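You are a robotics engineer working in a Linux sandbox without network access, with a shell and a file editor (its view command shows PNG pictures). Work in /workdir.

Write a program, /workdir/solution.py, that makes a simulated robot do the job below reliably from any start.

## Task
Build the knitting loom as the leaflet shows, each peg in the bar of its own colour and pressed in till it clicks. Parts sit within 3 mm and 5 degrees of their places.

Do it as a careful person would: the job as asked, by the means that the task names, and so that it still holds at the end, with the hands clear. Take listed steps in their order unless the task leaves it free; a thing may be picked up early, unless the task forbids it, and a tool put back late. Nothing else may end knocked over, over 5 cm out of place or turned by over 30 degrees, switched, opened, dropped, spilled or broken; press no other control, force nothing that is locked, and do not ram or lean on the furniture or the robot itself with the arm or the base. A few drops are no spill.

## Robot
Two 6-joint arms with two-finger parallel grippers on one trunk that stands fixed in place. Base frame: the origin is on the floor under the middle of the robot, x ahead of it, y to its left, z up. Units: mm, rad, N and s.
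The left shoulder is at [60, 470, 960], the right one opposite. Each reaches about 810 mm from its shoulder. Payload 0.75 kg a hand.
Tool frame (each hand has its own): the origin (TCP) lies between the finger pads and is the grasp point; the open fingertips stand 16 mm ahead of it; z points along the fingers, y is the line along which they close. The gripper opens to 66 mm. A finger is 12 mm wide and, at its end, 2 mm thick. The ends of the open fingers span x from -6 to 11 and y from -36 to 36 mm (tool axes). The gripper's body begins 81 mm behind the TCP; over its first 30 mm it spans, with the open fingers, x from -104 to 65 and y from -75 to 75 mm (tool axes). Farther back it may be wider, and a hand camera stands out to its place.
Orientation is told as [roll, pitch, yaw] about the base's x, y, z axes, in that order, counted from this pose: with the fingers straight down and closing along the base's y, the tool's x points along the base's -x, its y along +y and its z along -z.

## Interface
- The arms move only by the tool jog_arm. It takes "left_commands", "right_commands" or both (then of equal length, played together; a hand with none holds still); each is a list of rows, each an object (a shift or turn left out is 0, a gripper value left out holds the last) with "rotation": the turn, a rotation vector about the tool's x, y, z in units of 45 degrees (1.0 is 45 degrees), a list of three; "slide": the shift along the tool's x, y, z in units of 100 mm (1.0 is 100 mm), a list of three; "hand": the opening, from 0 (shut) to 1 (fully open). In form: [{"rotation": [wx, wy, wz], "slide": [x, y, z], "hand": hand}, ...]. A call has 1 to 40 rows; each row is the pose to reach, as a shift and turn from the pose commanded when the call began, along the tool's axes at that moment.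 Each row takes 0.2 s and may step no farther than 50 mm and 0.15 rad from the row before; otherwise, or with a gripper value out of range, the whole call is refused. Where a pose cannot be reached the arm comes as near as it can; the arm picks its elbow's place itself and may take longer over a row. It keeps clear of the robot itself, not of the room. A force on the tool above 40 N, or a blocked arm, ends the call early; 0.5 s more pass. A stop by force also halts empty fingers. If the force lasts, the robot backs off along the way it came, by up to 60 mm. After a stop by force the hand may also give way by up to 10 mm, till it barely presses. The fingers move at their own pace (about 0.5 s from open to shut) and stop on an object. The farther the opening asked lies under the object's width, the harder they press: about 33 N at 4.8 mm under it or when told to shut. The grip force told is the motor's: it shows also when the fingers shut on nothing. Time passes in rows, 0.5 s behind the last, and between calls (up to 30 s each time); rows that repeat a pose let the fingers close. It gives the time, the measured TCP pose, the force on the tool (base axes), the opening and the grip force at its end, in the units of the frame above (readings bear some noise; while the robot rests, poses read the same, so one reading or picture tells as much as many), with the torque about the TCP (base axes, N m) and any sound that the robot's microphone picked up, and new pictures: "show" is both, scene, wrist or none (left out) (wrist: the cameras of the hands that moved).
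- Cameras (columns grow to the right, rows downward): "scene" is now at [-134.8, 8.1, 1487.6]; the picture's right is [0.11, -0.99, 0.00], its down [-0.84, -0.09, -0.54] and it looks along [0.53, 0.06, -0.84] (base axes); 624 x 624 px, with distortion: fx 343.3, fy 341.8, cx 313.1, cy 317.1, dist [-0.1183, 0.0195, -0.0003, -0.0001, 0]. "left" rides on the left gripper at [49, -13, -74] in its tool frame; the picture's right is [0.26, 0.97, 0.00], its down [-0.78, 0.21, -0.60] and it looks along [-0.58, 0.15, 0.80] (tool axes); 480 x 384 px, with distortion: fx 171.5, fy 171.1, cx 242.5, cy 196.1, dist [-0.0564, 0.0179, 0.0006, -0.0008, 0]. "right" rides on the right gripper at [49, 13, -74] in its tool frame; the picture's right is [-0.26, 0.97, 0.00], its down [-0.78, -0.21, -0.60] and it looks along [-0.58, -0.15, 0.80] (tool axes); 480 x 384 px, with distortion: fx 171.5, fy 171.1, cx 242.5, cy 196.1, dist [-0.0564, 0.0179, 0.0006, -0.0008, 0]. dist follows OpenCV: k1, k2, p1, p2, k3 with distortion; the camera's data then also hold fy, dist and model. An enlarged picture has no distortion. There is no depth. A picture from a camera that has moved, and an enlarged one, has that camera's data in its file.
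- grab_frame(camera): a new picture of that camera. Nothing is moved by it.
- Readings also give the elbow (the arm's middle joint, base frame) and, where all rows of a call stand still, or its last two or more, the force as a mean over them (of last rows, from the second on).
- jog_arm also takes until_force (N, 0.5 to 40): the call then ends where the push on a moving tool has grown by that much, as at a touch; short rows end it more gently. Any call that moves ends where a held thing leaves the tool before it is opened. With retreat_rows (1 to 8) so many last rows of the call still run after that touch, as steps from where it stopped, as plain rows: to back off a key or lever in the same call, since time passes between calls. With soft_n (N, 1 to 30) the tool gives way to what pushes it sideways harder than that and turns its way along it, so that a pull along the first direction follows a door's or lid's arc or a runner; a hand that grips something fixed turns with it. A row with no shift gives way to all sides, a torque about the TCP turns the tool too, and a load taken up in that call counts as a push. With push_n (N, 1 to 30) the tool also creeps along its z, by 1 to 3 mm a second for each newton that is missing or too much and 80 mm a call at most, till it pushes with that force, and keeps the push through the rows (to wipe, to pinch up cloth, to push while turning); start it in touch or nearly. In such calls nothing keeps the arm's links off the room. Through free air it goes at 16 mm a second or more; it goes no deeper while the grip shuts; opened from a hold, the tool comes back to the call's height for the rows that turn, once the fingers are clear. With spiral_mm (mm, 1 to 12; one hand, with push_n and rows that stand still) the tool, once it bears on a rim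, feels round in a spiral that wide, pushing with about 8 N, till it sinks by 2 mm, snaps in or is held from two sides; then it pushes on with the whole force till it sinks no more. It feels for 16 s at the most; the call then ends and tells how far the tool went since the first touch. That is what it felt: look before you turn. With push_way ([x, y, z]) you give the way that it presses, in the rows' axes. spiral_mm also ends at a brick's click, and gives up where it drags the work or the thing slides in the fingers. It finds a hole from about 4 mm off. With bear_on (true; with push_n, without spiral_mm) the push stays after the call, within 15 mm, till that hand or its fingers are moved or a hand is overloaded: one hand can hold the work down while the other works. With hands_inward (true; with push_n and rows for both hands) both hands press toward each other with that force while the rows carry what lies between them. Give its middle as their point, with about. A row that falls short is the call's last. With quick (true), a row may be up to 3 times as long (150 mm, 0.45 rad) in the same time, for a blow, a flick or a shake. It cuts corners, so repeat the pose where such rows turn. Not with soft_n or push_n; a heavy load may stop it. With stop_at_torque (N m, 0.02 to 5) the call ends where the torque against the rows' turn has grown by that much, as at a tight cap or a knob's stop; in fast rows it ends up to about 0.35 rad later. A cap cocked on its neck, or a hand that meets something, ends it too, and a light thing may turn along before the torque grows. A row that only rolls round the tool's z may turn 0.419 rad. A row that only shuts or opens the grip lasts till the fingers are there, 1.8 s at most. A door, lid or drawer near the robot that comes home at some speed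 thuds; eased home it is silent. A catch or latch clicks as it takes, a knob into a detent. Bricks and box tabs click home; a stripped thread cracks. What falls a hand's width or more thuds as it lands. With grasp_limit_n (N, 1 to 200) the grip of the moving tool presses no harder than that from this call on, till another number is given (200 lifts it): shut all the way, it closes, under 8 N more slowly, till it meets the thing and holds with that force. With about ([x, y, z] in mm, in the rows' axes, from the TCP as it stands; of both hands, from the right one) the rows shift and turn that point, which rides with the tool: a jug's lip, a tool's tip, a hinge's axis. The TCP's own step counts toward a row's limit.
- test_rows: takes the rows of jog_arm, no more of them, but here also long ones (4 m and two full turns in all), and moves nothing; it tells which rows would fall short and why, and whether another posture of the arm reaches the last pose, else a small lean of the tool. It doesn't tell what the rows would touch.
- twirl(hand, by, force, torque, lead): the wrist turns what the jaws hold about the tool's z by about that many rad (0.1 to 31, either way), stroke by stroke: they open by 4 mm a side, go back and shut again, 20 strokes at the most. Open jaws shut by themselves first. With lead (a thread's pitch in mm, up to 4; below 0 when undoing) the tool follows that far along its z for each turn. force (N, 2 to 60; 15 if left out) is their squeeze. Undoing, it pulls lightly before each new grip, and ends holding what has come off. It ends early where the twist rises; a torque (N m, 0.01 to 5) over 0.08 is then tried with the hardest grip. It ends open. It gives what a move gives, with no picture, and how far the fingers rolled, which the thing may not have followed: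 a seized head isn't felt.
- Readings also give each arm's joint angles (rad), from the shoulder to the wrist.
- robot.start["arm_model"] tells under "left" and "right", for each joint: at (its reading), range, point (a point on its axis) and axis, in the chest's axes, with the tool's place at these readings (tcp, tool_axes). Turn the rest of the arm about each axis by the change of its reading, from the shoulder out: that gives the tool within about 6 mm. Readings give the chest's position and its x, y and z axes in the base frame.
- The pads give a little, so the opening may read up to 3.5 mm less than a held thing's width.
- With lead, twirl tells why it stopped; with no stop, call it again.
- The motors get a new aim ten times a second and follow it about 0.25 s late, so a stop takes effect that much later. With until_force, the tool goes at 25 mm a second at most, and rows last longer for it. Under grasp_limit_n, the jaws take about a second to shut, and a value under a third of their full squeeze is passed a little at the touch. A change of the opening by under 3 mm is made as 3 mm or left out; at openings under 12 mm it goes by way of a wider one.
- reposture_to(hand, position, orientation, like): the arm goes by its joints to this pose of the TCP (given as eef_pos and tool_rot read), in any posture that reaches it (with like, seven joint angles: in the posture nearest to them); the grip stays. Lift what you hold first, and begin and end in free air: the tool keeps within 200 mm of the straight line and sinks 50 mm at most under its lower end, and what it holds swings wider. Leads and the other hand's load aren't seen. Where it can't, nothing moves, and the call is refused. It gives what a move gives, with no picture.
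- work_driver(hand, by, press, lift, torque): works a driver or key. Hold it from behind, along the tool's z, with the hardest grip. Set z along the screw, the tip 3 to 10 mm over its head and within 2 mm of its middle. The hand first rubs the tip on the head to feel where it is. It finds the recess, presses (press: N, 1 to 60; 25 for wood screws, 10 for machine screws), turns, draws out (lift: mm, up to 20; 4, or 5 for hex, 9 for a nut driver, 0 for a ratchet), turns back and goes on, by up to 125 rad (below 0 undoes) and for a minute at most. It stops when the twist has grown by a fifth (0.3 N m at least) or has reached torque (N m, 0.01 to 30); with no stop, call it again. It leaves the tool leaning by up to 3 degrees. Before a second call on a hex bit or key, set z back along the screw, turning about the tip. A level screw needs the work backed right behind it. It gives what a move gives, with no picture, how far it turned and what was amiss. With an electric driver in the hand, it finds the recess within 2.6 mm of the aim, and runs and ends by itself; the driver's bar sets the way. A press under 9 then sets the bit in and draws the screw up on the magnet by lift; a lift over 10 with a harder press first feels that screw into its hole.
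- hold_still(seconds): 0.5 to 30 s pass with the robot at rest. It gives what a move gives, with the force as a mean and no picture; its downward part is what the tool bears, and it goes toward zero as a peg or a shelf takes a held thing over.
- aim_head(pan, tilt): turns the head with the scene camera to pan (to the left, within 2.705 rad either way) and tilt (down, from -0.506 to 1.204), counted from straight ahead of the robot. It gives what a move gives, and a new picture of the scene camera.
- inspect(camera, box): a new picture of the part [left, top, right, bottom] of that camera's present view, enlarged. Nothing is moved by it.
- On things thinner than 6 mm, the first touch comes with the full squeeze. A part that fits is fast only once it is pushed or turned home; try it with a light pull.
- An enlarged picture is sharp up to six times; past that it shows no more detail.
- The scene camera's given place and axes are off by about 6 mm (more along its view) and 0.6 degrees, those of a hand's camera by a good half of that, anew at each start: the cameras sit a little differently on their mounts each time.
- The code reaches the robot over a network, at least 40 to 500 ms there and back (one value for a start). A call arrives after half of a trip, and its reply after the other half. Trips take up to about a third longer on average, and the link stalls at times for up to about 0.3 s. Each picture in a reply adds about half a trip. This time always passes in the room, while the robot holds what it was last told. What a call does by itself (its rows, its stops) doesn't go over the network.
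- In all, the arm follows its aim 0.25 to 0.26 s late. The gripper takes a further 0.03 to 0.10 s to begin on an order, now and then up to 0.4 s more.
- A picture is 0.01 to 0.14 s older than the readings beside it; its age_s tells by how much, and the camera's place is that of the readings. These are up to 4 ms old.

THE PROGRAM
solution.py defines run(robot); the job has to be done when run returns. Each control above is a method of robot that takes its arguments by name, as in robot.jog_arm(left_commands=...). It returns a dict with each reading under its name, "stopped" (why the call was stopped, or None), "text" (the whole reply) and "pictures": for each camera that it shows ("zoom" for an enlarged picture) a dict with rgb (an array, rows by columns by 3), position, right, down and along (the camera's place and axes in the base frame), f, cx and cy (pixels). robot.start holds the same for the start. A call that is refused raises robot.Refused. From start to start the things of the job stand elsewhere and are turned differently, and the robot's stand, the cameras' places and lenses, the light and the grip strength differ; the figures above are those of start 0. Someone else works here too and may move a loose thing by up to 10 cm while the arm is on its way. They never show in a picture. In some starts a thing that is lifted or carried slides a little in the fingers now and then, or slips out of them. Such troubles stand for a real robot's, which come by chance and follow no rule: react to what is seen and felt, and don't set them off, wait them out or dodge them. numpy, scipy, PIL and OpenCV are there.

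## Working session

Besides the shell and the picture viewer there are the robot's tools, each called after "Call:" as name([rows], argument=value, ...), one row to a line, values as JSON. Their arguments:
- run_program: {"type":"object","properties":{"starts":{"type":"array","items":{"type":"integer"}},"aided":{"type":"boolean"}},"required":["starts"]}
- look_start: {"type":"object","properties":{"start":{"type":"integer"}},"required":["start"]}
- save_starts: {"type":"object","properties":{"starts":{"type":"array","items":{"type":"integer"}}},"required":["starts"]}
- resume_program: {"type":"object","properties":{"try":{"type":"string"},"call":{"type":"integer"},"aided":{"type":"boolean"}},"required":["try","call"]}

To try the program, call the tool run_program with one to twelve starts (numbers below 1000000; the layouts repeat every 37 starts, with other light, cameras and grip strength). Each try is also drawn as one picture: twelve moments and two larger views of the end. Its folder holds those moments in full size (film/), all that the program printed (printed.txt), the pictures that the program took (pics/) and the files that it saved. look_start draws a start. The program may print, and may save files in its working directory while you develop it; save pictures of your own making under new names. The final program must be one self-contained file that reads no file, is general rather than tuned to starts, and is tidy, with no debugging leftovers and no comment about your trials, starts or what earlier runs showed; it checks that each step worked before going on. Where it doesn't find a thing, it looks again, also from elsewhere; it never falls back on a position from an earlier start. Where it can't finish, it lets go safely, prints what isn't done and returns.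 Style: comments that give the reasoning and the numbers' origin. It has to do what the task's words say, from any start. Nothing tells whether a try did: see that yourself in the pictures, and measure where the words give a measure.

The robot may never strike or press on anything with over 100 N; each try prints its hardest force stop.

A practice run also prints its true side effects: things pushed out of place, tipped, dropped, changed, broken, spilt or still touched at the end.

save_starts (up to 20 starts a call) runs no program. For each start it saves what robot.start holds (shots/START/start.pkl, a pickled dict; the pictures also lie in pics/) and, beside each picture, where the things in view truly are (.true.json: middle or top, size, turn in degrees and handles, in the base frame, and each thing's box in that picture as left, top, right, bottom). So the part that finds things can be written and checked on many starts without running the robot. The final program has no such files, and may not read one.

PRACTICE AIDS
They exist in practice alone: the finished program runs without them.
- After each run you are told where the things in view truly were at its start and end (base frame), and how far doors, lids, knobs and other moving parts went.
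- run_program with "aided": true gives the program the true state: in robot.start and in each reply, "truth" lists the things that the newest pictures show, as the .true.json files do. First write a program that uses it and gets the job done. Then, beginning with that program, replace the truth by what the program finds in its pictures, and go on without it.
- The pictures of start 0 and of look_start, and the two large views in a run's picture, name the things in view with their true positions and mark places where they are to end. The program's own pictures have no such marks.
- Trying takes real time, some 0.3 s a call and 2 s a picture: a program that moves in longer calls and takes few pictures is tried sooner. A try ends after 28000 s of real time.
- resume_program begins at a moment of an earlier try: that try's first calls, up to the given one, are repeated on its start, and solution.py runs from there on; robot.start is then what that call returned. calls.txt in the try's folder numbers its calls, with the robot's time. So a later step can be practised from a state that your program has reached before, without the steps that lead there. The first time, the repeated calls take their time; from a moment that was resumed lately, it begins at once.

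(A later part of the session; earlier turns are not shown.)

```bash
cd /workdir && cat src/c_vision.py
```

```text
# ---------------------------------------------------------------- vision

# The shares of red, green and blue in each label's colour.
TINTS = np.array([(0.35, 0.35, 0.30), (0.09, 0.46, 0.45), (0.51, 0.21, 0.28), (0.55, 0.41, 0.04),
                  (0.36, 0.16, 0.48), (0.45, 0.33, 0.22), (0.33, 0.33, 0.33), (0.33, 0.33, 0.33)])


def classify(image):
    """A colour label for each pixel; the table's greyish green stays 0."""
    hsv = cv2.cvtColor(cv2.GaussianBlur(image, (0, 0), 0.6) / 255, cv2.COLOR_RGB2HSV)
    hue, saturation, value = cv2.split(hsv)
    chroma = saturation * value
    labels = np.zeros(hue.shape, np.uint8)
    labels[(value < 0.3) & (chroma < 0.13)] = DARK
    # Later rules win. Shade, glare and the light thrown back by the rack all shift a colour.
    for label, low, high, least_saturation, least_chroma in (
            (WOOD, 15, 48, 0.25, 0.12), (WOOD, 48, 72, 0.2, 0.16), (TEAL, 135, 205, 0.3, 0.05),
            (YELLOW, 41, 70, 0.48, 0.2), (YELLOW, 33, 70, 0.68, 0.1), (PURPLE, 250, 328, 0.35, 0.045),
            (PINK, 328, 368, 0.4, 0.09), (PINK, 310, 368, 0.2, 0.22)):
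        labels[((hue - low) % 360 < high - low) & (saturation > least_saturation)
               & (chroma > least_chroma)] = label
    return labels


class View:
    """One picture with its lens; T is the camera's pose, as reported until it is set."""

    def __init__(self, picture, gain=1.0):
        self.image = (picture["rgb"] * gain).astype(np.float32)
        self.light, self.labels = self.image ** 1.7, classify(self.image)
        self.size = np.array(self.labels.shape[::-1])
        self.focal = np.array([picture["f"], picture.get("fy", picture["f"])])
        self.middle = np.array([picture["cx"], picture["cy"]])
        self.distortion = picture.get("dist", np.zeros(5))
        self.T = from_axes([picture["right"], picture["down"], picture["along"]],
                           picture["position"])

    def project(self, points):
        """Pixels of points in the base frame; what is behind the camera lands outside."""
        local = apply(inverse(self.T), points)
        x, y = (local[..., i] / np.maximum(local[..., 2], 1e-3) for i in (0, 1))
        k1, k2, p1, p2 = self.distortion[:4]
        r2 = np.minimum(x * x + y * y, 4.0)
        k = 1 + k1 * r2 + k2 * r2 * r2
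        bent = np.stack([x * k + 2 * p1 * x * y + p2 * (r2 + 2 * x * x),
                         y * k + 2 * p2 * x * y + p1 * (r2 + 2 * y * y)], -1)
        return np.where(local[..., 2:] > 20, bent * self.focal + self.middle, -1e3)

    def labels_at(self, pixels):
        """Outside the picture counts as DARK: hidden, like what is behind the robot."""
        return cv2.remap(self.labels, np.clip(pixels, -1e3, 1e4).astype(np.float32), None,
                         cv2.INTER_NEAREST, borderValue=DARK)


def white_balance(view):
    """Gains that give the table one standard colour, whatever the light and the camera."""
    pixels = view.project(np.array([[(x, y, TABLE) for x in range(290, 680, 15)
                                     for y in range(-90, 220, 15)]]))
    column, row = pixels[view.labels_at(pixels) != DARK].round().astype(int).T
    if len(row) < 50:
        return np.ones(3)
    return np.array([160, 160, 140]) / np.median(view.image[row, column], 0)


def hidden_by(part, eye, points):
    centre, rays = apply(part.T, part.shape.centre) - eye, unit(points - eye)
    near = centre @ centre - (rays @ centre) ** 2 < part.shape.radius ** 2
    hidden = np.zeros(len(points), bool)
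    if near.any():
        back = inverse(part.T)
        hidden[near] = part.shape.blocks_sight(apply(back, eye), apply(back, points[near]))
    return hidden


def edge_strength(shades, rim, faint):
    """Shadows change the light and not the hue, so hue weighs more; a hole is only darker."""
    change = shades[:, 11:-9] - shades[:, 9:-11]
    grey = change.mean(2)
    strength = np.sqrt(((change - grey[..., None]) ** 2).sum(2) + 0.3 * grey ** 2)
    strength[rim], strength[faint] = 1.7 * np.maximum(-grey[rim], 0), 1.7 * abs(grey[faint])
    return strength


def find_edges(view, parts, screens, reach):
    """Seeks each visible point of the parts' outlines up to reach pixels across the outline.

    Gives the part's index, the point in its frame, the pixel found, the normal in the
    picture and whether an edge was found. Screens only hide things."""
    eye, rows = view.T[:3, 3], []
    for i, part in enumerate(parts):
        edge = part.shape.outline(apply(inverse(part.T), eye))
        R = part.T[:3, :3]
        rows.append(np.c_[edge[:, :3], apply(part.T, edge[:, :3]), edge[:, 3:6] @ R.T,
                          edge[:, 6:9] @ R.T, edge[:, 9], np.full((len(edge), 2), (i, part.colour))])
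    rows = np.vstack(rows)
    pixel = view.project(rows[:, 3:6])
    rows = rows[((pixel > 3) & (pixel < view.size - 4)).all(1) & ((rows[:, 12] == 0) | (reach <= 4))]
    local, point, tangent, out = np.split(rows[:, :12], 4, 1)
    rim, index, colour = rows[:, 12] > 0, *rows[:, 13:].T.astype(int)
    side = unit(np.cross(point - eye, tangent))
    side *= np.sign(dot(side, out))[:, None]
    # Against a thing of the same colour just behind it, an outline shows faintly or not at all.
    beside = point + side * np.linalg.norm(point - eye, axis=1)[:, None] * 1.5 / view.focal[0]
    keep, faint = colour != UNKNOWN, np.zeros(len(rows), bool)
    for other in list(parts) + list(screens):
        keep[keep] = ~hidden_by(other, eye, point[keep])
        alike = keep & ~rim & (colour == other.colour)
        faint[alike] |= hidden_by(other, eye, eye + 3 * (beside[alike] - eye))
    keep &= ~faint | (reach <= 4) & np.array([isinstance(part.shape, PegShape) for part in parts])[index]
    local, point, tangent, side, rim, faint, index, colour = (
        a[keep] for a in (local, point, tangent, side, rim, faint, index, colour))
    pixel = view.project(point)
    if not keep.any():
        return index, local, pixel, pixel, rim
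    normal = unit(view.project(point + 0.1 * tangent) - pixel)[:, ::-1] * (1, -1)
    normal *= np.sign(dot(normal, view.project(point + 0.1 * side) - pixel))[:, None]

    # Half-pixel samples across the outline, with 5 pixels to spare at both ends.
    offsets = np.arange(-reach - 5, reach + 5.1, 0.5)
    grid = (pixel[:, None] + offsets[:, None] * normal[:, None]).astype(np.float32)
    along = np.float32(normal[:, None, ::-1] * (1, -1))
    shades, light = (np.mean([cv2.remap(image, grid + step * along, None, cv2.INTER_CUBIC,
                                        borderMode=cv2.BORDER_REPLICATE) for step in (-1, 0, 1)], 0)
                     for image in (view.image, view.light))
    labels, offsets = view.labels_at(grid), offsets[10:-10]
    strength = edge_strength(shades, rim, faint)
    own = labels == colour[:, None]
    # A part's glow tints the table beside it, and the rack's glow turns a peg's side grey;
    # still the inner side of a true edge is the nearer to the part's colour.
    away = np.linalg.norm((shades + 10) / (shades + 10).sum(2, keepdims=True) - TINTS[colour, None], axis=2)
    nearer = away[:, 6:-14] < away[:, 14:-6] - 0.04
    inside = own[:, 7:-13] | own[:, 4:-16] | own[:, :-20]
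    inside |= (reach <= 4) & nearer & np.isin(labels[:, 6:-14], (0, DARK))
    outside = (rim | faint)[:, None] | ~own[:, 14:-6] | nearer
    peak = np.zeros_like(inside)
    peak[:, 1:-1] = (strength[:, 1:-1] >= strength[:, :-2]) & (strength[:, 1:-1] > strength[:, 2:])
    score = (inside & outside & peak & (strength > 10)) * strength / (1 + (1.5 * offsets / reach) ** 2)
    # Part of the blur comes before the camera's gamma, which shifts an edge towards its dark
    # side. With a power of 1.7 undone, light and dark parts show their true size.
    exact = edge_strength(light, rim, faint)
    row, found = np.arange(len(score)), score.max(1) > 0
    near = np.clip(score.argmax(1)[:, None] + np.arange(-2, 3), 1, len(offsets) - 2)
    best = near[row, exact[row[:, None], near].argmax(1)]
    before, at, after = (exact[row, best + k] for k in (-1, 0, 1))
    offset = offsets[best] + 0.25 * np.clip((before - after) / np.minimum(before - 2 * at + after, -1e-6), -1, 1)
    offset *= found
    # Deep shade and the robot's black parts tell nothing; and where a finger begins just
    # beyond the edge, it may be the finger's own.
    keep = found | (colour == DARK) | ~faint & (shades[:, shades.shape[1] // 2 - 2].max(1) > 70)
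    stride = 0.1 / dot(normal, view.project(point + 0.1 * side) - pixel)
    for screen in screens:
        keep &= ~hidden_by(screen, eye, point + side * (stride * (offset + 2))[:, None])
    return tuple(a[keep] for a in (index, local, pixel + offset[:, None] * normal, normal, found))


class Freedom:
    """Lets parts move together in a fit: along and about the axes of a frame that rides
    with the first of them, each with the spread that is to be expected (0: not at all)."""

    def __init__(self, members, spread, frame=None):
        self.members, self.spread, self.moved = members, np.array(spread, float), np.zeros(6)
        self.anchor = np.eye(4) if frame is None else inverse(members[0].T) @ frame

    def slopes(self, points, gradients):
        frame = self.members[0].T @ self.anchor
        R, arms = frame[:3, :3], points - frame[:3, 3]
        return np.c_[gradients @ R, np.cross(arms, gradients) @ R] * self.spread

    def move(self, step):
        self.moved += step
        frame, step = self.members[0].T @ self.anchor, step * self.spread
        change = frame @ pose(turn(step[3:]), step[:3]) @ inverse(frame)
        for member in self.members:
            member.T = change @ member.T


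def fit(view, parts, freedoms, reaches, screens=()):
    """Moves the parts till their outlines lie on the picture's edges, from coarse to fine."""
    for reach in reaches:
        index, local, pixel, normal, found = find_edges(view, parts, screens, reach)
        member = [np.array([part in freedom.members for part in parts])[index, None]
                  for freedom in freedoms]
        for softening in (2.0, 1.4, 1.0, None):
            T = np.array([part.T for part in parts])[index]
            points = np.einsum("nij,nj->ni", T[:, :3, :3], local) + T[:, :3, 3]
            shown = view.project(points)
            miss = dot(shown - pixel, normal)
            if softening is None:
                break
            gradients = np.stack([dot(view.project(points + 0.01 * axis) - shown, normal) * 100
                                  for axis in np.eye(3)], 1)
            J = np.hstack([f.slopes(points, gradients) * m for f, m in zip(freedoms, member)])
            # Far misses are other edges and count little. Neighbouring points err alike,
            # so each is trusted a third as much as its scatter alone would say.
            scatter = max(0.25, reach / 6) * softening
            weight = found / (1 + (miss / scatter) ** 2) / (3 * scatter) ** 2
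            step = -np.linalg.solve(J.T @ (J * weight[:, None]) + np.eye(J.shape[1]),
                                    J.T @ (weight * miss) + np.concatenate([f.moved for f in freedoms]))
            for freedom, piece in zip(freedoms, step.reshape(-1, 6)):
                freedom.move(piece)
    # A point fits within 1 pixel or 0.35 mm. The tally sums the normals' outer products,
    # of the points that should show and of those that fit.
    fits = found & (abs(miss) < np.maximum(1.0, 0.35 * np.linalg.norm(gradients, axis=1)))
    for i, part in enumerate(parts):
        part.tally = np.array([normal[rows].T @ normal[rows] for rows in (index == i, (index == i) & fits)])


def seen(*parts):
    """How many points of these parts' outlines should have shown in the last fit."""
    return sum(part.tally[0].trace() for part in parts)


def support(*parts):
    """The share of those points that fit. A bar that has slid lengthwise still fits along
    its sides, so the share is taken in the direction of the picture where it is worst."""
    shown, good = sum(part.tally for part in parts)
    return np.linalg.eigvals(np.linalg.solve(shown + np.eye(2), good + 0.5 * np.eye(2))).real.min()


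def shows(*parts):
    """In its place a part has 0.5 to 1, by blur and shade; out of it, 0.2 or less."""
    return seen(*parts) >= 20 and support(*parts) > 0.4


def rectangle(length, width, T=np.eye(4)):
    def beyond(u, v):
        local = apply(inverse(T), np.dstack([u, v, 0 * u]))
        return np.maximum(abs(local[..., 0]) - length / 2, abs(local[..., 1]) - width / 2)
    return beyond


def discs(centres, radius):
    return lambda u, v: np.min([np.hypot(u - x, v - y) for x, y in centres], 0) - radius


def search(view, layers, size, centre, radius, yaw=0.0):
    """Likeliest poses, within a quarter turn of yaw, of a thing on the table.

    Each layer is (colours, height, distance from a figure, gap): laid onto the plane at that
    height, the picture should show the colours in the figure and others from gap beyond
    it, which allows for side faces and camera error. What is hidden counts nothing."""
    cell = 2.0

    def grid(half):
        steps = np.arange(-(half // cell), half // cell + 1) * cell
        return np.meshgrid(steps, steps)

    (x, y), (u, v) = grid(radius + size / 2), grid(size / 2 + 25)
    yaws = yaw + np.arange(-30, 30) * np.pi / 60
    scores = np.zeros((len(yaws),) + x.shape, np.float32)
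    for colours, height, figure, gap in layers:
        labels = view.labels_at(view.project(np.dstack([x + centre[0], y + centre[1], 0 * x + height])))
        own = np.isin(labels, colours).astype(np.float32)
        other = (labels != DARK) - own
        for score, a in zip(scores, yaws):
            beyond = figure(u * np.cos(a) + v * np.sin(a), v * np.cos(a) - u * np.sin(a))
            core, ring = beyond < 0, (beyond > gap) & (beyond < gap + 12)
            core, ring = core / core.sum(), ring / ring.sum()
            score += (cv2.filter2D(own, -1, core - ring, borderType=cv2.BORDER_CONSTANT)
                      - 0.5 * cv2.filter2D(other, -1, core, borderType=cv2.BORDER_CONSTANT))
    best, way = scores.max(0), scores.argmax(0)
    best[np.hypot(x, y) > radius] = 0
    poses = []
    while len(poses) < 3 and best.max() > 0.15:
        at = np.unravel_index(best.argmax(), best.shape)
        poses.append(flat(x[at] + centre[0], y[at] + centre[1], yaws[way[at]]))
        best[np.hypot(x - x[at], y - y[at]) < 30] = 0
    return poses
```

```bash
cd /workdir && cat src/d_hand.py src/e_bench.py
```

```text
# ---------------------------------------------------------------- one arm

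FULL_OPENING = 66.0
JOINTS = [0, 1, 3, 4, 5, 6]         # the arm is told as seven joints; the third is fixed
STIFFNESS = np.array([60.0, 260.0, 380.0, 11.0, 180.0, 10.0])    # N m / rad, from pressing
WRIST = (0.0, 0.0, -200.0)          # the wrist's middle in the tool's frame
UPPER_ARM, FOREARM = 306.0, 300.0
STRETCH = 592.0                     # shoulder to wrist, at the most; the elbow is straight at 606


class Trouble(Exception):
    """A step did not go as it should."""


class Arm:
    """The arm's kinematics, from the model that the robot gives."""

    def __init__(self, start, side):
        model = start["arm_model"][side]
        chest = from_axes(start["chest axes"], start["chest position"])
        self.zero = np.array(model["at"])[JOINTS]
        self.points = apply(chest, np.array(model["point"])[JOINTS])
        self.axes = unit(np.array(model["axis"])[JOINTS]) @ chest[:3, :3].T
        self.tool = chest @ from_axes(model["tool_axes"], model["tcp"])
        self.shoulder = self.points[1]

    def forward(self, angles):
        """The tool's pose and its Jacobian."""
        T, points, axes = np.eye(4), [], []
        for point, axis, angle in zip(self.points, self.axes, angles - self.zero):
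            points.append(apply(T, point))
            axes.append(T[:3, :3] @ axis)
            R = turn(axis * angle)
            T = T @ pose(R, point - R @ point)
        T = T @ self.tool
        return T, np.c_[np.cross(axes, T[:3, 3] - points), axes].T

    def solve(self, T, angles):
        """Joint angles for a pose, near the given ones."""
        scale = np.repeat([1.0, 200.0], 3)
        for _ in range(40):
            reached, J = self.forward(angles)
            miss, J = difference(T, reached) * scale, J * scale[:, None]
            if np.linalg.norm(miss) < 0.01:
                break
            step = np.linalg.solve(J.T @ J + 0.5 * np.eye(6), J.T @ miss)
            angles = angles + step * min(1, 0.3 / abs(step).max())
        return angles

    def strain(self, T):
        """How awkward a pose is. With the elbow or the wrist nearly straight, small errors
        swing the joints widely; the tool's roll ends half a turn from straight ahead."""
        line = apply(T, WRIST) - self.shoulder
        span, out = np.linalg.norm(line), unit(line * (1, 1, 0))
        if span > STRETCH or abs(self.roll(T)) > 2.0:
            return np.inf
        upper = np.arcsin(line[2] / span) + np.arccos(
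            (UPPER_ARM ** 2 + span ** 2 - FOREARM ** 2) / (2 * UPPER_ARM * span))
        elbow = self.shoulder + UPPER_ARM * (out * np.cos(upper) + UP * np.sin(upper))
        bend = np.arccos(T[:3, 2] @ unit(apply(T, WRIST) - elbow))
        # On the left, the upper arm reaches over the leaflet: it is 265 mm high, and with
        # its near corner 240 mm from the shoulder the arm clears it by 10 mm at 0.3 rad.
        too_low = max(0.3 - upper, 0) * (elbow[1] > 280)
        return (max(span - 515, 0) / 35) ** 2 + (max(0.45 - bend, 0) / 0.15) ** 2 + (too_low / 0.012) ** 2

    def roll(self, T):
        """The tool's heading, counted from the arm's own."""
        return wrap(heading(np.cross(T[:3, 1], UP)) - heading(T[:3, 3] - self.shoulder))

    def drawn_in(self, T):
        """The pose, shifted towards the shoulder as far as is needed to reach it."""
        line = apply(T, WRIST) - self.shoulder
        excess = np.hypot(*line[:2]) - np.sqrt(STRETCH ** 2 - line[2] ** 2)
        return shift(-max(excess, 0) * unit(line * (1, 1, 0))) @ T


class Hand:
    """Keeps three poses of the tool apart: the command, the reading and the true one."""

    def __init__(self, robot, side):
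        self.robot, self.side, self.arm = robot, side, Arm(robot.start, side)
        self.note(robot.start)
        self.command, self.order = self.reading.copy(), FULL_OPENING
        self.error = np.zeros(6)    # from the reading to the true pose, found in pictures
        self.lag = np.r_[-7 * UP, 0, 0, 0]      # from the reading to the command, after coming down
        self.wide = View(robot.start["pictures"][side])
        self.told_camera = inverse(self.reading) @ self.wide.T
        self.camera, self.gain = self.told_camera.copy(), np.ones(3)
        self.slack = 0.04           # the shoulder's lag going down less that going up
        self.calibrated, self.located = False, False    # are camera and error known?
        self.held, self.grip = None, None       # a part, and its pose in the tool's frame

    @property
    def pose(self):
        return nudged(self.reading, self.error)

    def note(self, reply):
        roll, pitch, yaw = reply[self.side + "_tool_rot"]
        self.reading = pose(turn([0, 0, yaw]) @ turn([0, pitch, 0]) @ turn([roll, 0, 0])
                            @ FINGERS_DOWN, reply[self.side + "_eef_pos"])
        self.angles = np.array(reply[self.side + "_joint angles"])[JOINTS]
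        self.force = np.array(reply[self.side + "_contact_force"])
        self.opening = reply[self.side + "_width"]

    def fingers(self):
        return Part(FingerShape(self.opening), self.pose)

    def look(self, points=None):
        """A picture of the hand's camera; with points, enlarged to just hold them."""
        if points is None:
            reply, name = self.robot.grab_frame(camera=self.side), self.side
        else:
            self.wide.T = self.pose @ self.camera
            box = box_around(self.wide, points)
            reply, name = self.robot.inspect(camera=self.side, box=box), "zoom"
        view = View(reply["pictures"][name], self.gain)
        self.reading = view.T @ inverse(self.told_camera)   # steadier than the pose told
        view.T = self.pose @ self.camera
        return view

    def find_fingers(self):
        """The camera sits some mm off its told place; the fingertips show by how much."""
        view, fingers = self.look(), self.fingers()
        fit(view, [fingers], [Freedom([fingers], [5, 5, 5, 0, 0, 0])], (16, 12, 8, 4, 3, 2))
        if support(fingers) < 0.75:
            return False
        self.camera, self.gain = inverse(fingers.T) @ view.T, self.gain * white_balance(view)
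        self.calibrated = True
        return True

    def send(self, commands, opening=None, speed=30.0, may_stop=False):
        """Plays straight lines through the commands, speed mm a row; gives what was heard."""
        self.order = self.order if opening is None else opening
        poses, last, heard = [], self.command, ""
        for command in commands:
            change = difference(command, last)
            count = int(max(np.linalg.norm(change[:3]) / speed, np.linalg.norm(change[3:]) / 0.12)) + 1
            poses += [nudged(last, change * (i + 1) / count) for i in range(count)]
            last = command
        for first in range(0, len(poses), 40):
            rows, back = [], inverse(self.command)
            for T in poses[first:first + 40]:
                rows.append({"slide": ((back @ T)[:3, 3] / 100).tolist(),
                             "rotation": (turn_vector(back @ T).round(7) / (np.pi / 4)).tolist(),
                             "hand": self.order / FULL_OPENING})
            reply = self.robot.jog_arm(**{self.side + "_commands": rows})
            self.note(reply)
            heard += str(reply.get("heard", ""))
            self.command = self.reading.copy() if reply["stopped"] else T
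            if reply["stopped"] and not may_stop:
                raise Trouble(reply["stopped"])
            if reply["stopped"]:
                break
        return heard

    def set_opening(self, opening):
        self.send([self.command] * 4, opening)

    def command_for(self, T):
        return nudged(nudged(T, -self.error), self.lag)

    def strain(self, T):
        return self.arm.strain(self.command_for(T))

    def with_joints(self, command, *change):
        """The command with the aims of its first joints changed."""
        change = np.pad(change, (0, 6 - len(change)))
        return self.arm.forward(self.arm.solve(command, self.angles) + change)[0]

    def shoulder_lag(self):
        return (self.arm.solve(self.command, self.angles) - self.arm.solve(self.reading, self.angles))[1]

    def travel(self, *poses, opening=None):
        """Through free air. The aim lies higher by the shoulder's slack, so that the hand
        never sags under these poses, and a wide turn goes by way of straight ahead."""
        commands, last = [], self.command
        for T in poses:
            command = self.command_for(T)
            reach = (command[:3, 3] - self.arm.shoulder) * (1, 1, 0)
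            command = self.arm.drawn_in(shift(self.slack * np.linalg.norm(reach) * UP) @ command)
            if abs(self.arm.roll(command) - self.arm.roll(last)) > 2.0:
                middle = (command[:3, 3] + last[:3, 3]) / 2
                commands.append(self.arm.drawn_in(
                    pose(tool_turn(heading(middle - self.arm.shoulder), 0.2), middle)))
            commands.append(command)
            last = command
        self.send(commands, opening)

    def come_down_to(self, T):
        """Friction leaves each joint trailing its aim. Backing each of the big ones off by
        more than its slack first (some 45 mm up and 8 aside) makes that lag repeat to about
        0.5 mm. The last leg slopes inward, which keeps a nearly straight elbow bending."""
        command = self.command_for(T)
        leg = 12 * UP + 4 * unit((command[:3, 3] - self.arm.shoulder) * (1, 1, 0))
        top = shift(leg) @ command
        away = apply(self.with_joints(top, 0.014, -self.slack - 0.02, -0.035), WRIST) - apply(top, WRIST)
        way = [shift(share * away) @ top for share in (1, 1, 1, 0.7, 0.45, 0.25, 0.1, 0)]
        way += [shift(share * leg) @ command for share in (0.65, 0.3, 0)]
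        if self.pose[2, 3] < T[2, 3] + 6:
            way.insert(0, shift(8 * UP) @ self.with_joints(self.command, 0, -self.slack))
        self.send(way, speed=25.0)

    def learn_lag(self, share):
        """After a picture: the pose told with it differs by 1 or 2 mm from that of a move."""
        self.lag += share * (difference(self.command, self.reading) - self.lag)

    def lower(self, distance, aside=(0, 0)):
        return self.send([shift(*aside, -distance) @ self.command], speed=3.0)

    def rise(self, height):
        """Straight up. The shoulder's slack is taken up first: while it sticks, the wrist
        alone would follow and drag the fingers several mm sideways."""
        going_down, taut = self.shoulder_lag(), self.with_joints(self.command, 0, -self.slack)
        self.send([taut] + [shift(z * UP) @ taut for z in (3, 7, 12, 18) if z < height]
                  + [self.arm.drawn_in(shift(height * UP) @ taut)], speed=20.0)
        self.slack += np.clip(going_down - self.shoulder_lag() - self.slack, -0.01, 0.01) / 2

    def press(self, command, force, point):
        """Presses straight down at point: each joint's aim is set ahead by its share of the
        load. Merely aiming lower would push outward just as hard."""
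        load = np.r_[-force * UP, np.cross(point - self.pose[:3, 3], -force * UP)]
        loaded = self.with_joints(command, *(load @ self.arm.forward(self.angles)[1] / 1000 / STIFFNESS))
        return self.send([loaded] * 3, speed=4.0, may_stop=True)


def box_around(view, points, margin=8):
    """A box of the picture's own shape around these points, enlarging six times at most."""
    pixels = np.clip(view.project(np.array(points)), 0, view.size)
    low, high = pixels.min(0) - margin, pixels.max(0) + margin
    size = view.size * np.clip(((high - low) / view.size).max(), 1 / 6, 1)
    corner = np.clip((low + high - size) / 2, 0, view.size - size)
    return np.r_[corner, corner + size].round().astype(int).tolist()


def about_pads(R):
    """A turn about the fingertips' pads, in the tool's frame."""
    return pose(R, PAD - R @ PAD)


# ---------------------------------------------------------------- what lies where

# Search reaches in pixels, and the spread of the camera's pose (mm, rad), by how much is known.
FIRST_LOOK = (26, 18, 12, 8, 4, 2), 12.0, 0.06
AFTER_TRAVEL = (20, 12, 8, 4, 2), 5.0, 0.025
CLOSE_LOOK = (12, 7, 4, 2), 1.5, 0.006
WORK_PLACE = (460, 70), 290         # middle and radius of what the two arms reach of the table


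class Head:
    """The scene camera, aimed at the work place."""
    held = None

    def __init__(self, robot):
        self.robot, self.error, self.pan = robot, np.zeros(6), None
        self.reading = shift(450, 50, TABLE)    # its errors are reckoned about this point

    @property
    def pose(self):
        return nudged(self.reading, self.error)

    def aim(self, pan):
        if pan != self.pan:
            self.wide = View(self.robot.aim_head(pan=pan, tilt=0.9)["pictures"]["scene"])
            self.gain, self.pan = white_balance(self.wide), pan

    def look(self, points):
        reply = self.robot.inspect(camera="scene", box=box_around(self.wide, points))
        view = View(reply["pictures"]["zoom"], self.gain)
        view.T = self.pose @ inverse(self.reading) @ view.T
        return view


class Bench:
    """The parts as last seen, kept up to date from every picture."""

    def __init__(self):
        self.bars, self.rack, self.pegs, self.hands = {}, None, [], []
        self.table = None
        self.doubt, self.dice = 0.0, np.random.default_rng(0)

    @property
    def parts(self):
        return [part for part in (*self.bars.values(), self.rack, *self.pegs) if part]

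    def standing(self):
        return [part for part in self.parts if all(part is not hand.held for hand in self.hands)]

    def group(self, root):
        return [root] + [part for part in self.standing() if part.root is root and part is not root]

    def shows(self, part):
        """The rack and the loom are judged together with all that belongs to them."""
        return shows(*self.group(part))

    def whim(self):
        """After a trouble, a random cost makes the next plan differ from the one that failed."""
        return self.doubt * self.dice.random()

    def match(self, eye, view, focus, look):
        """Fits the camera and the parts to a picture. Nothing is changed unless all parts in
        focus are found. A hand sees other things too coarsely to update them."""
        reaches, distance, angle = look
        world, standing, spread = Part(None, np.eye(4)), self.standing(), np.repeat([distance, angle], 3)
        by_hand = isinstance(eye, Hand)
        if by_hand:
            near = {part.root for part in standing
                    if part in focus or np.hypot(*(part.middle - eye.pose[:3, 3])[:2]) < 100}
            standing = [part for part in standing if part.root in near]
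            spread *= 1.0 if any(part in focus for part in standing) else 0.05
        freedoms = [Freedom([world] + standing, spread, shift(eye.pose[:3, 3]))]
        roots = [part for part in standing if not part.host]
        for root in roots:
            freedoms.append(Freedom(self.group(root), [2, 2, 0, 0, 0, 0.025], shift(root.middle)))
        for part in standing:
            if part in self.pegs and part.host and (part in focus or not by_hand and part.host is not self.rack):
                freedoms.append(Freedom([part], [0.4, 0.4, 1.5, 0.02, 0.02, 0]))
            elif part in self.bars.values() and len(self.group(part.root)) > 1:
                play = [0.4, 0.4, 0, 0, 0, 0.006]       # of a bar in its notches
                freedoms.append(Freedom([part] + [p for p in self.pegs if p.host is part], play))
        parts = list(standing)
        if eye.held:
            # Between the pads a part can slide and swivel, but hardly move across them.
            eye.held.T = eye.pose @ eye.grip
            parts.append(eye.held)
            give = np.array([1, 0.3, 1, 0.003, 0.04, 0.015]) * distance ** 0.5
            freedoms.append(Freedom([eye.held], give, eye.pose @ shift(PAD)))
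        before = {part: part.T for part in parts}
        fit(view, parts, freedoms, reaches, [eye.fingers()] if by_hand else [])
        back = inverse(world.T)
        found = all(self.shows(part) for part in focus)
        updated = [part.root for part in focus] if by_hand else [root for root in roots if self.shows(root)]
        for part in parts:
            part.T = back @ part.T if found and part.root in updated else before[part]
        if found:
            eye.error, view.T = difference(back @ eye.pose, eye.reading), back @ view.T
            if eye.held:
                eye.grip = inverse(eye.pose) @ eye.held.T
        return found

    def locate(self, hand):
        """At first a hand may be 25 mm and 5 degrees off its reading. Of several guesses the
        one is kept with which most of the scene fits, so that a moved thing is outvoted."""
        view, (reaches, distance, angle) = hand.look(), FIRST_LOOK
        screens, best = [hand.fingers()], (80, None)
        if hand.held:
            screens.append(Part(hand.held.shape, hand.pose @ hand.grip))
        for x, y in product((0, -16, 16), repeat=2):
            world, parts = Part(None, np.eye(4)), [copy(part) for part in self.standing()]
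            for part in [world] + parts:
                part.T = shift(x, y, 0) @ part.T
            fit(view, parts, [Freedom([world] + parts, np.repeat([distance, angle], 3),
                                      shift(hand.pose[:3, 3]))], reaches, screens)
            score = sum(seen(part) * support(part) for part in parts if shows(part))
            if score > best[0]:
                best = score, difference(inverse(world.T) @ hand.pose, hand.reading)
        if best[1] is None:
            raise Trouble("the hand's camera knows nothing that it sees")
        hand.error, hand.located = best[1], True

    def seek(self, view, root):
        """Searches the head's picture for a thing that is not where it was, and moves it there."""
        members, back = self.group(root), inverse(root.T)
        if root is self.rack:
            slots = [(back @ peg.T)[:2, 3] for peg in members[1:]]
            layers = [([WOOD, *NAMES], TABLE + RACK_HEIGHT, rectangle(RACK_LENGTH, RACK_WIDTH), 8)]
            layers += [(list(NAMES), TABLE + 48, discs(slots, 6), 4)] if slots else []
        else:
            layers = [([bar.colour], TABLE + 10, rectangle(BAR_LENGTH, BAR_WIDTH, back @ bar.T), 8)
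                      for bar in members if bar not in self.pegs]
        size = BAR_LENGTH if len(members) == 1 and root is not self.rack else 240
        offsets, best = [back @ part.T for part in members], (0.0, [part.T for part in members])
        for T in search(view, layers, size, *WORK_PLACE, heading(root.T[:3, 0])):
            for part, offset in zip(members, offsets):
                part.T = T @ offset
            fit(view, members, [Freedom(members, [8, 8, 3, 0.03, 0.03, 0.1])], (12, 8, 4, 2))
            if shows(*members) and support(*members) > best[0]:
                level = flat(*root.T[:2, 3], heading(root.T[:3, 0]))
                best = support(*members), [level @ offset for offset in offsets]
        for part, T in zip(members, best[1]):
            part.T = T
        return best[0] > 0

    def seek_held(self, hand, view, grips):
        """Tries these poses of the held part in the fingers, and keeps the one that fits."""
        part, best = hand.held, (0.0, hand.grip)
        for grip in grips:
            part.T = hand.pose @ grip
            give = Freedom([part], [4, 1, 4, 0.012, 0.15, 0.08], hand.pose @ shift(PAD))
            fit(view, [part], [give], FIRST_LOOK[0], [hand.fingers()])
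            if shows(part) and support(part) > best[0]:
                best = support(part), inverse(hand.pose) @ part.T
            if best[0] > 0.85:
                break
        hand.grip = best[1]
        part.T = hand.pose @ hand.grip

    def observe(self, hand, focus, close=None, look=AFTER_TRAVEL):
        """Finds the parts in focus, and the one in the hand, in the hand's camera: in an
        enlarged picture about the points close, after a wide one where that is needed."""
        focus = list(focus) + ([hand.held] if hand.held else [])
        if close is not None and self.match(hand, hand.look(close), focus, CLOSE_LOOK):
            return
        view = hand.look()
        if not self.match(hand, view, focus, look):
            if hand.held and not shows(hand.held):
                self.seek_held(hand, view, [about_pads(turn([0, swivel, 0])) @ hand.grip
                                            for swivel in (0, -0.25, 0.25, -0.5, 0.5)])
            if not self.match(hand, view, focus, FIRST_LOOK):
                raise Trouble("cannot make out the " + " and the ".join(
                    part.name for part in focus if not self.shows(part)))
        if close is not None:
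            self.match(hand, hand.look(close), focus, CLOSE_LOOK)

    def review(self, head, view):
        """Finds again whatever has been moved or has fallen; False if something is missing."""
        roots = [part for part in self.standing() if not part.host]
        self.match(head, view, [], AFTER_TRAVEL)
        moved = [root for root in roots if not self.shows(root)]
        return not moved or (all([self.seek(view, root) for root in moved])
                             and self.match(head, view, roots, CLOSE_LOOK))

    def discover(self, view):
        """The first finding of the bars, the rack and the colours of its pegs."""
        self.bars = {colour: Part(bar_shape(colour), flat(0, 0, 0)) for colour in NAMES}
        self.rack = Part(rack_shape(), flat(0, 0, 0))
        self.pegs = [Part(PegShape(), self.rack.T @ slot, self.rack) for slot in SLOTS]
        if not all(self.seek(view, part) for part in self.parts if not part.host):
            return False
        head = np.array([[(x, y, z) for x in (-3, 0, 3) for y in (-3, 0, 3) for z in (36, 42, 47)]])
        for peg in self.pegs:
            labels = view.labels_at(view.project(apply(peg.T, head)))
            peg.colour = max(NAMES, key=lambda colour: (labels == colour).sum())
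        return [sum(peg.colour == colour for peg in self.pegs) for colour in NAMES] == [4, 4, 2, 2]

    def map_table(self, view):
        """How far each spot of the table is from its edge, the leaflet or another toy. Bare
        table has the table's colour and no sharp edges, but for the parts and their shadows."""
        x, y = np.meshgrid(np.arange(150, 800, 4.0), np.arange(-250, 450, 4.0), indexing="ij")
        spots, smooth = np.dstack([x, y, 0 * x + TABLE]), cv2.GaussianBlur(view.image, (0, 0), 1.2)
        slope = cv2.dilate(np.hypot(*np.gradient(smooth.mean(2))), np.ones((5, 5)))
        red, green, blue, slope = cv2.split(cv2.remap(
            np.dstack([smooth, slope]), view.project(spots).astype(np.float32), None, cv2.INTER_LINEAR))
        covered = np.any([hidden_by(part, view.T[:3, 3], spots.reshape(-1, 3)) for part in self.parts], 0)
        from_parts = 4 * cv2.distanceTransform(np.uint8(~covered).reshape(x.shape), cv2.DIST_L2, 5)
        plain = (np.maximum(abs(red - green), abs(blue - 0.87 * green)) < 0.12 * green) & (green > 50)
        bare = np.uint8((plain | (from_parts < 13)) & ((slope < 5) | (from_parts < 28)))
        patches = cv2.connectedComponents(bare, connectivity=4)[1]
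        bare = np.pad(np.uint8(patches == np.bincount(patches[bare > 0]).argmax()), 1)
        _, specks, sizes, _ = cv2.connectedComponentsWithStats(1 - bare)
        bare |= sizes[specks, cv2.CC_STAT_AREA] < 25
        inside, outside = (cv2.distanceTransform(mask, cv2.DIST_L2, 5) for mask in (bare, 1 - bare))
        self.table = 4 * (inside - outside)[1:-1, 1:-1]

    def room_on_table(self, points):
        cell = np.clip((points[..., :2] - (150, -250)) // 4, 0, np.array(self.table.shape) - 1).astype(int)
        return self.table[cell[..., 0], cell[..., 1]]

    def room(self, points, ignore=()):
        """The least distance of the points from the table, the parts and the leaflet, which
        rises 1.5 mm for each mm behind the left border of the bare table."""
        height, left = points[:, 2] - TABLE, (points[:, 0] > 290) & (points[:, 1] > 100)
        behind = np.maximum(-self.room_on_table(points), 0) * left
        least = (height - 1.5 * behind - 8 * (behind > 0)).min()
        for part in self.standing():
            near = np.linalg.norm(points - part.middle, axis=1) < part.shape.radius + 10
            if part not in ignore and near.any():
                least = min(least, part.distance(points[near]).min())
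        return least

    def height_over(self, start, end, width):
        """The top of whatever stands within width of the straight way from start to end."""
        way = np.linspace(start, end, 20) * (1, 1, 0)
        tops = [part.middle[2] + part.shape.centre[2] + 2 for part in self.standing()
                if part.distance(way + UP * part.middle[2]).min() < width]
        return max(tops, default=TABLE)
```

```bash
cd /workdir && cat src/f_plan.py
```

```text
# ---------------------------------------------------------------- planning
# The leaflet, seen from above: teal and pink lie 90 mm apart, and with teal on the left
# (+y), yellow crosses them at the near end and purple at the far one.

HALF = SPAN / 2
PLACES = {TEAL: shift(0, HALF, 0), PINK: shift(0, -HALF, 0),
          YELLOW: pose(turn(UP * np.pi / 2), (-HALF, 0, 0)),
          PURPLE: pose(turn(UP * np.pi / 2), (HALF, 0, 0))}
# Its panels 4 to 6, as (the peg's colour, the bar on top there, x, y).
PEG_PANELS = (
    [(colour, bar, x, y) for colour, y in ((PINK, -HALF), (TEAL, HALF))
     for bar, x in ((YELLOW, -HALF), (PURPLE, HALF))],
    [(colour, colour, x, y) for colour, y in ((PINK, -HALF), (TEAL, HALF)) for x in HOLES[1:3]],
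    [(colour, colour, x, y) for colour, x in ((PURPLE, HALF), (YELLOW, -HALF)) for y in HOLES[1:3]])
HALF_TURN = pose(turn(UP * np.pi))
NOTCHES = np.array([(-HALF, 0, BAR_HEIGHT / 2), (HALF, 0, BAR_HEIGHT / 2)])
BAR_OPENING = 32.0                          # 6 mm beside a bar
PEG_OPENING, PEG_RELEASE = 21.0, 17.5       # 4 and 2 mm beside a peg's head
FINGERS_AT_BAR = FingerShape(BAR_OPENING).surface()
FINGERS_AT_PEG = FingerShape(PEG_OPENING).surface()
FINGERS_AT_HOLE = np.vstack([FingerShape(opening).surface() for opening in (8.6, PEG_RELEASE)])
FINGERS_WIDE = FingerShape(FULL_OPENING).surface()
# What a bar takes up of the table, with the open fingers at its middle.
FOOTPRINT = np.array([(x, y, 9) for x in np.linspace(-66, 66, 9) for y in (-10, 10)]
                     + [(x, y, 9) for x in (-8, 8) for y in (-22, 22)], float)
LOOM_FOOTPRINT = np.vstack([apply(place, FOOTPRINT) for place in PLACES.values()])


def crowding(room):
    """Cost of passing this close to something; the hand arrives within about 1.5 mm."""
    return (max(4.0 - room, 0) / 1.2) ** 2


def beyond(poses, hand, radius, scale):
    """Cost of lying farther than radius from the hand's shoulder."""
    reach = np.linalg.norm(poses[:, :2, 3] - hand.arm.shoulder[:2], axis=1)
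    return (np.maximum(reach - radius, 0) / scale) ** 2


def spots(bench, footprint, yaws):
    """Poses on a grid at which the footprint lies well on the bare table and clear of the
    rack, with its points for each."""
    poses = np.array([flat(x, y, yaw) for x in range(280, 640, 12) for y in range(-80, 320, 12)
                      for yaw in yaws])
    points = np.einsum("nij,kj->nki", poses[:, :3, :3], footprint) + poses[:, None, :3, 3]
    fine = (bench.room_on_table(points).min(1) > 18) & (bench.rack.distance(points).min(1) > 22)
    # The leaflet rises on the left; the gripper's body clears it where the bars lie.
    fine &= poses[:, 1, 3] < max(bar.middle[1] for bar in bench.bars.values()) + 35
    if not fine.any():
        raise Trouble("no free place on the table")
    return poses[fine], points[fine]


def choose_site(bench):
    """Where to build: near the shoulder of the arm that reaches the rack, and square to it,
    as the fingers then pass between the pegs. Bars that lie there must be moved first."""
    poses, points = spots(bench, LOOM_FOOTPRINT, np.arange(-4, 5) * 0.15)
    hand = min(bench.hands, key=lambda hand: max(
        np.linalg.norm(peg.middle - hand.arm.shoulder) for peg in bench.pegs))
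    askew = heading(poses[:, :3, 0].T) - heading((poses[:, :3, 3] - hand.arm.shoulder).T)
    cost = beyond(poses, hand, 540, 45) + beyond(poses, bench.hands[0], 500, 30)
    cost += (wrap(askew, np.pi / 2) / 0.4) ** 2
    cost += (np.maximum(40 - bench.room_on_table(points).min(1), 0) / 25) ** 2
    for i, colour in enumerate(PLACES):
        if i:
            cost += bench.bars[colour].distance(points[:, :i * len(FOOTPRINT)]).min(1) < 12
    return poses[cost.argmin()]


def bar_landing(bench, hand, bar, grasp, place):
    """A bar is the same from both ends: (cost, the half turn or none) for laying it down."""
    def cost(flip):
        turned = wrap(heading((place @ flip)[:3, 0]) - heading(bar.T[:3, 0]))
        room = bench.room(apply(place @ flip @ grasp, FINGERS_AT_BAR), [bar])
        return hand.strain(place @ flip @ grasp) + (turned / 1.2) ** 2 + crowding(room + 1)
    return min(((cost(flip), flip) for flip in (np.eye(4), HALF_TURN)), key=lambda option: option[0])


def choose_aside(bench, hand, site):
    """A free place for the held bar: close by, off the site and easy to reach again."""
    bar = hand.held
    poses, points = spots(bench, FOOTPRINT, heading(bar.T[:3, 0]) + np.arange(-3, 4) * 0.45)
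    others = [other for other in bench.bars.values() if other is not bar]
    others += [Part(bar.shape, site @ place) for place in PLACES.values()]
    room = np.min([other.distance(points).min(1) for other in others], 0)
    cost = (np.maximum(22 - room, 0) / 4) ** 2 + 20 * (room < 16)
    cost += np.linalg.norm(poses[:, :3, 3] - bar.middle, axis=1) / 100
    cost += abs(wrap(heading(poses[:, :3, 0].T) - heading(bar.T[:3, 0]))) + beyond(poses, hand, 530, 25)
    likely = cost.argsort()[:80]
    return poses[min(likely, key=lambda i: cost[i] + bar_landing(
        bench, hand, bar, inverse(hand.grip), poses[i])[0])]


def bar_grasp(yaw, pitch, roll, along, fingers):
    """The tool in a bar's frame, the fingers astride it and their tips 4 mm above the table."""
    R = turn(UP * yaw) @ turn([roll, 0, 0]) @ tool_turn(0, pitch)
    T = pose(R, (along, 0, 0) - R @ (PAD + (6 * pitch, 0, 0)))
    return shift((4 - apply(T, fingers)[:, 2].min()) * UP) @ T


def choose_bar_grasp(bench, bar, place):
    """(hand, grasp, is it square). From straight above where the arm reaches, else leaning
    along the bar. A bar that is too far for that is pinched askew, which turns it towards
    the arm; such a grip serves only to fetch it nearer."""
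    best = np.inf, None, None, None
    for skew, roll, pitch, along, hand, way in product(
            (0, -0.3, 0.3, -0.55, 0.55, -0.8, 0.8), (0, -0.1, 0.1), (0, 0.15, 0.3, 0.45, 0.58, 0.7),
            (0, -12, 12, -25, 25), bench.hands, (0, np.pi)):
        square = not (skew or roll or abs(along) > 12 or pitch > 0.5)
        cost = (pitch / 0.3) ** 2 + (skew / 0.45) ** 2 + (roll / 0.1) ** 2 + (along / 20) ** 2
        cost += (0 if square else 5) + bench.whim()
        if cost < best[0]:
            fingers = FINGERS_AT_BAR if square else FINGERS_WIDE
            grasp = bar_grasp(way + skew, pitch, roll, along, fingers)
            cost += hand.strain(bar.T @ grasp)
        if cost < best[0]:
            cost += crowding(bench.room(apply(bar.T @ grasp, fingers)) + 1)
            if square and place is not None:
                cost += bar_landing(bench, hand, bar, grasp, place)[0]
        if cost < best[0]:
            best = cost, hand, grasp, square
    if best[1] is None:
        raise Trouble(f"the {bar.name} is out of reach")
    return best[1:]


def peg_grasp(at, yaw, tilt):
    """The tool at a peg that stands with its tip at this point. The pads take the shaft
    just under the head, and the tilt lets the camera see the pin."""
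    R = tool_turn(yaw, tilt)
    return pose(R, at + 35.5 * UP - R @ (4.0, 0.0, 6.0))


def choose_yaw(bench, hand, tool_at, at, peg, fingers):
    """(cost, yaw) for the pose tool_at(yaw) at a peg's place: room for the fingers, a free
    view of the place, and as nearly in the arm's own plane as that allows."""
    best, ahead = (np.inf, None), heading(at - hand.arm.shoulder)
    near = [other for other in bench.pegs if other is not peg and np.linalg.norm(other.T[:3, 3] - at) < 80]
    for off in sorted(np.arange(-10, 11) * 0.09, key=abs):
        T = tool_at(ahead + off)
        cost = (off / 0.45) ** 2 + hand.strain(T) + bench.whim()
        if cost < best[0]:
            eye, points = (T @ hand.camera)[:3, 3], at + np.outer((15, 20, 25), UP)
            cost += 0.3 * sum(hidden_by(other, eye, points).sum() for other in near)
            cost += crowding(bench.room(apply(T, fingers), [peg]))
            best = min(best, (cost, ahead + off))
    return best


def choose_peg(bench, pegs, hole, busy):
    """(hand, peg, (yaw, tilt)) for filling a hole. The tilt taken at the rack stays at the
    hole, and the hand that is at work is preferred."""
    best = np.inf, None, None, None
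    for hand, tilt in product(bench.hands, (0.55, 0.45, 0.65, 0.35, 0.72)):
        there = ((tilt - 0.52) / 0.15) ** 2 + 1.5 * (hand is not busy) + bench.whim()
        if there < best[0]:
            there += choose_yaw(bench, hand, lambda yaw: peg_grasp(hole, yaw, tilt), hole, None,
                                FINGERS_AT_HOLE)[0]
        for peg in pegs:
            if there < best[0]:
                at = peg.T[:3, 3]
                cost, yaw = choose_yaw(bench, hand, lambda yaw: peg_grasp(at, yaw, tilt), at, peg,
                                       FINGERS_AT_PEG)
                if there + cost < best[0]:
                    best = there + cost, hand, peg, (yaw, tilt)
    if best[1] is None:
        raise Trouble("no peg of the right colour within reach")
    return best[1:]
```

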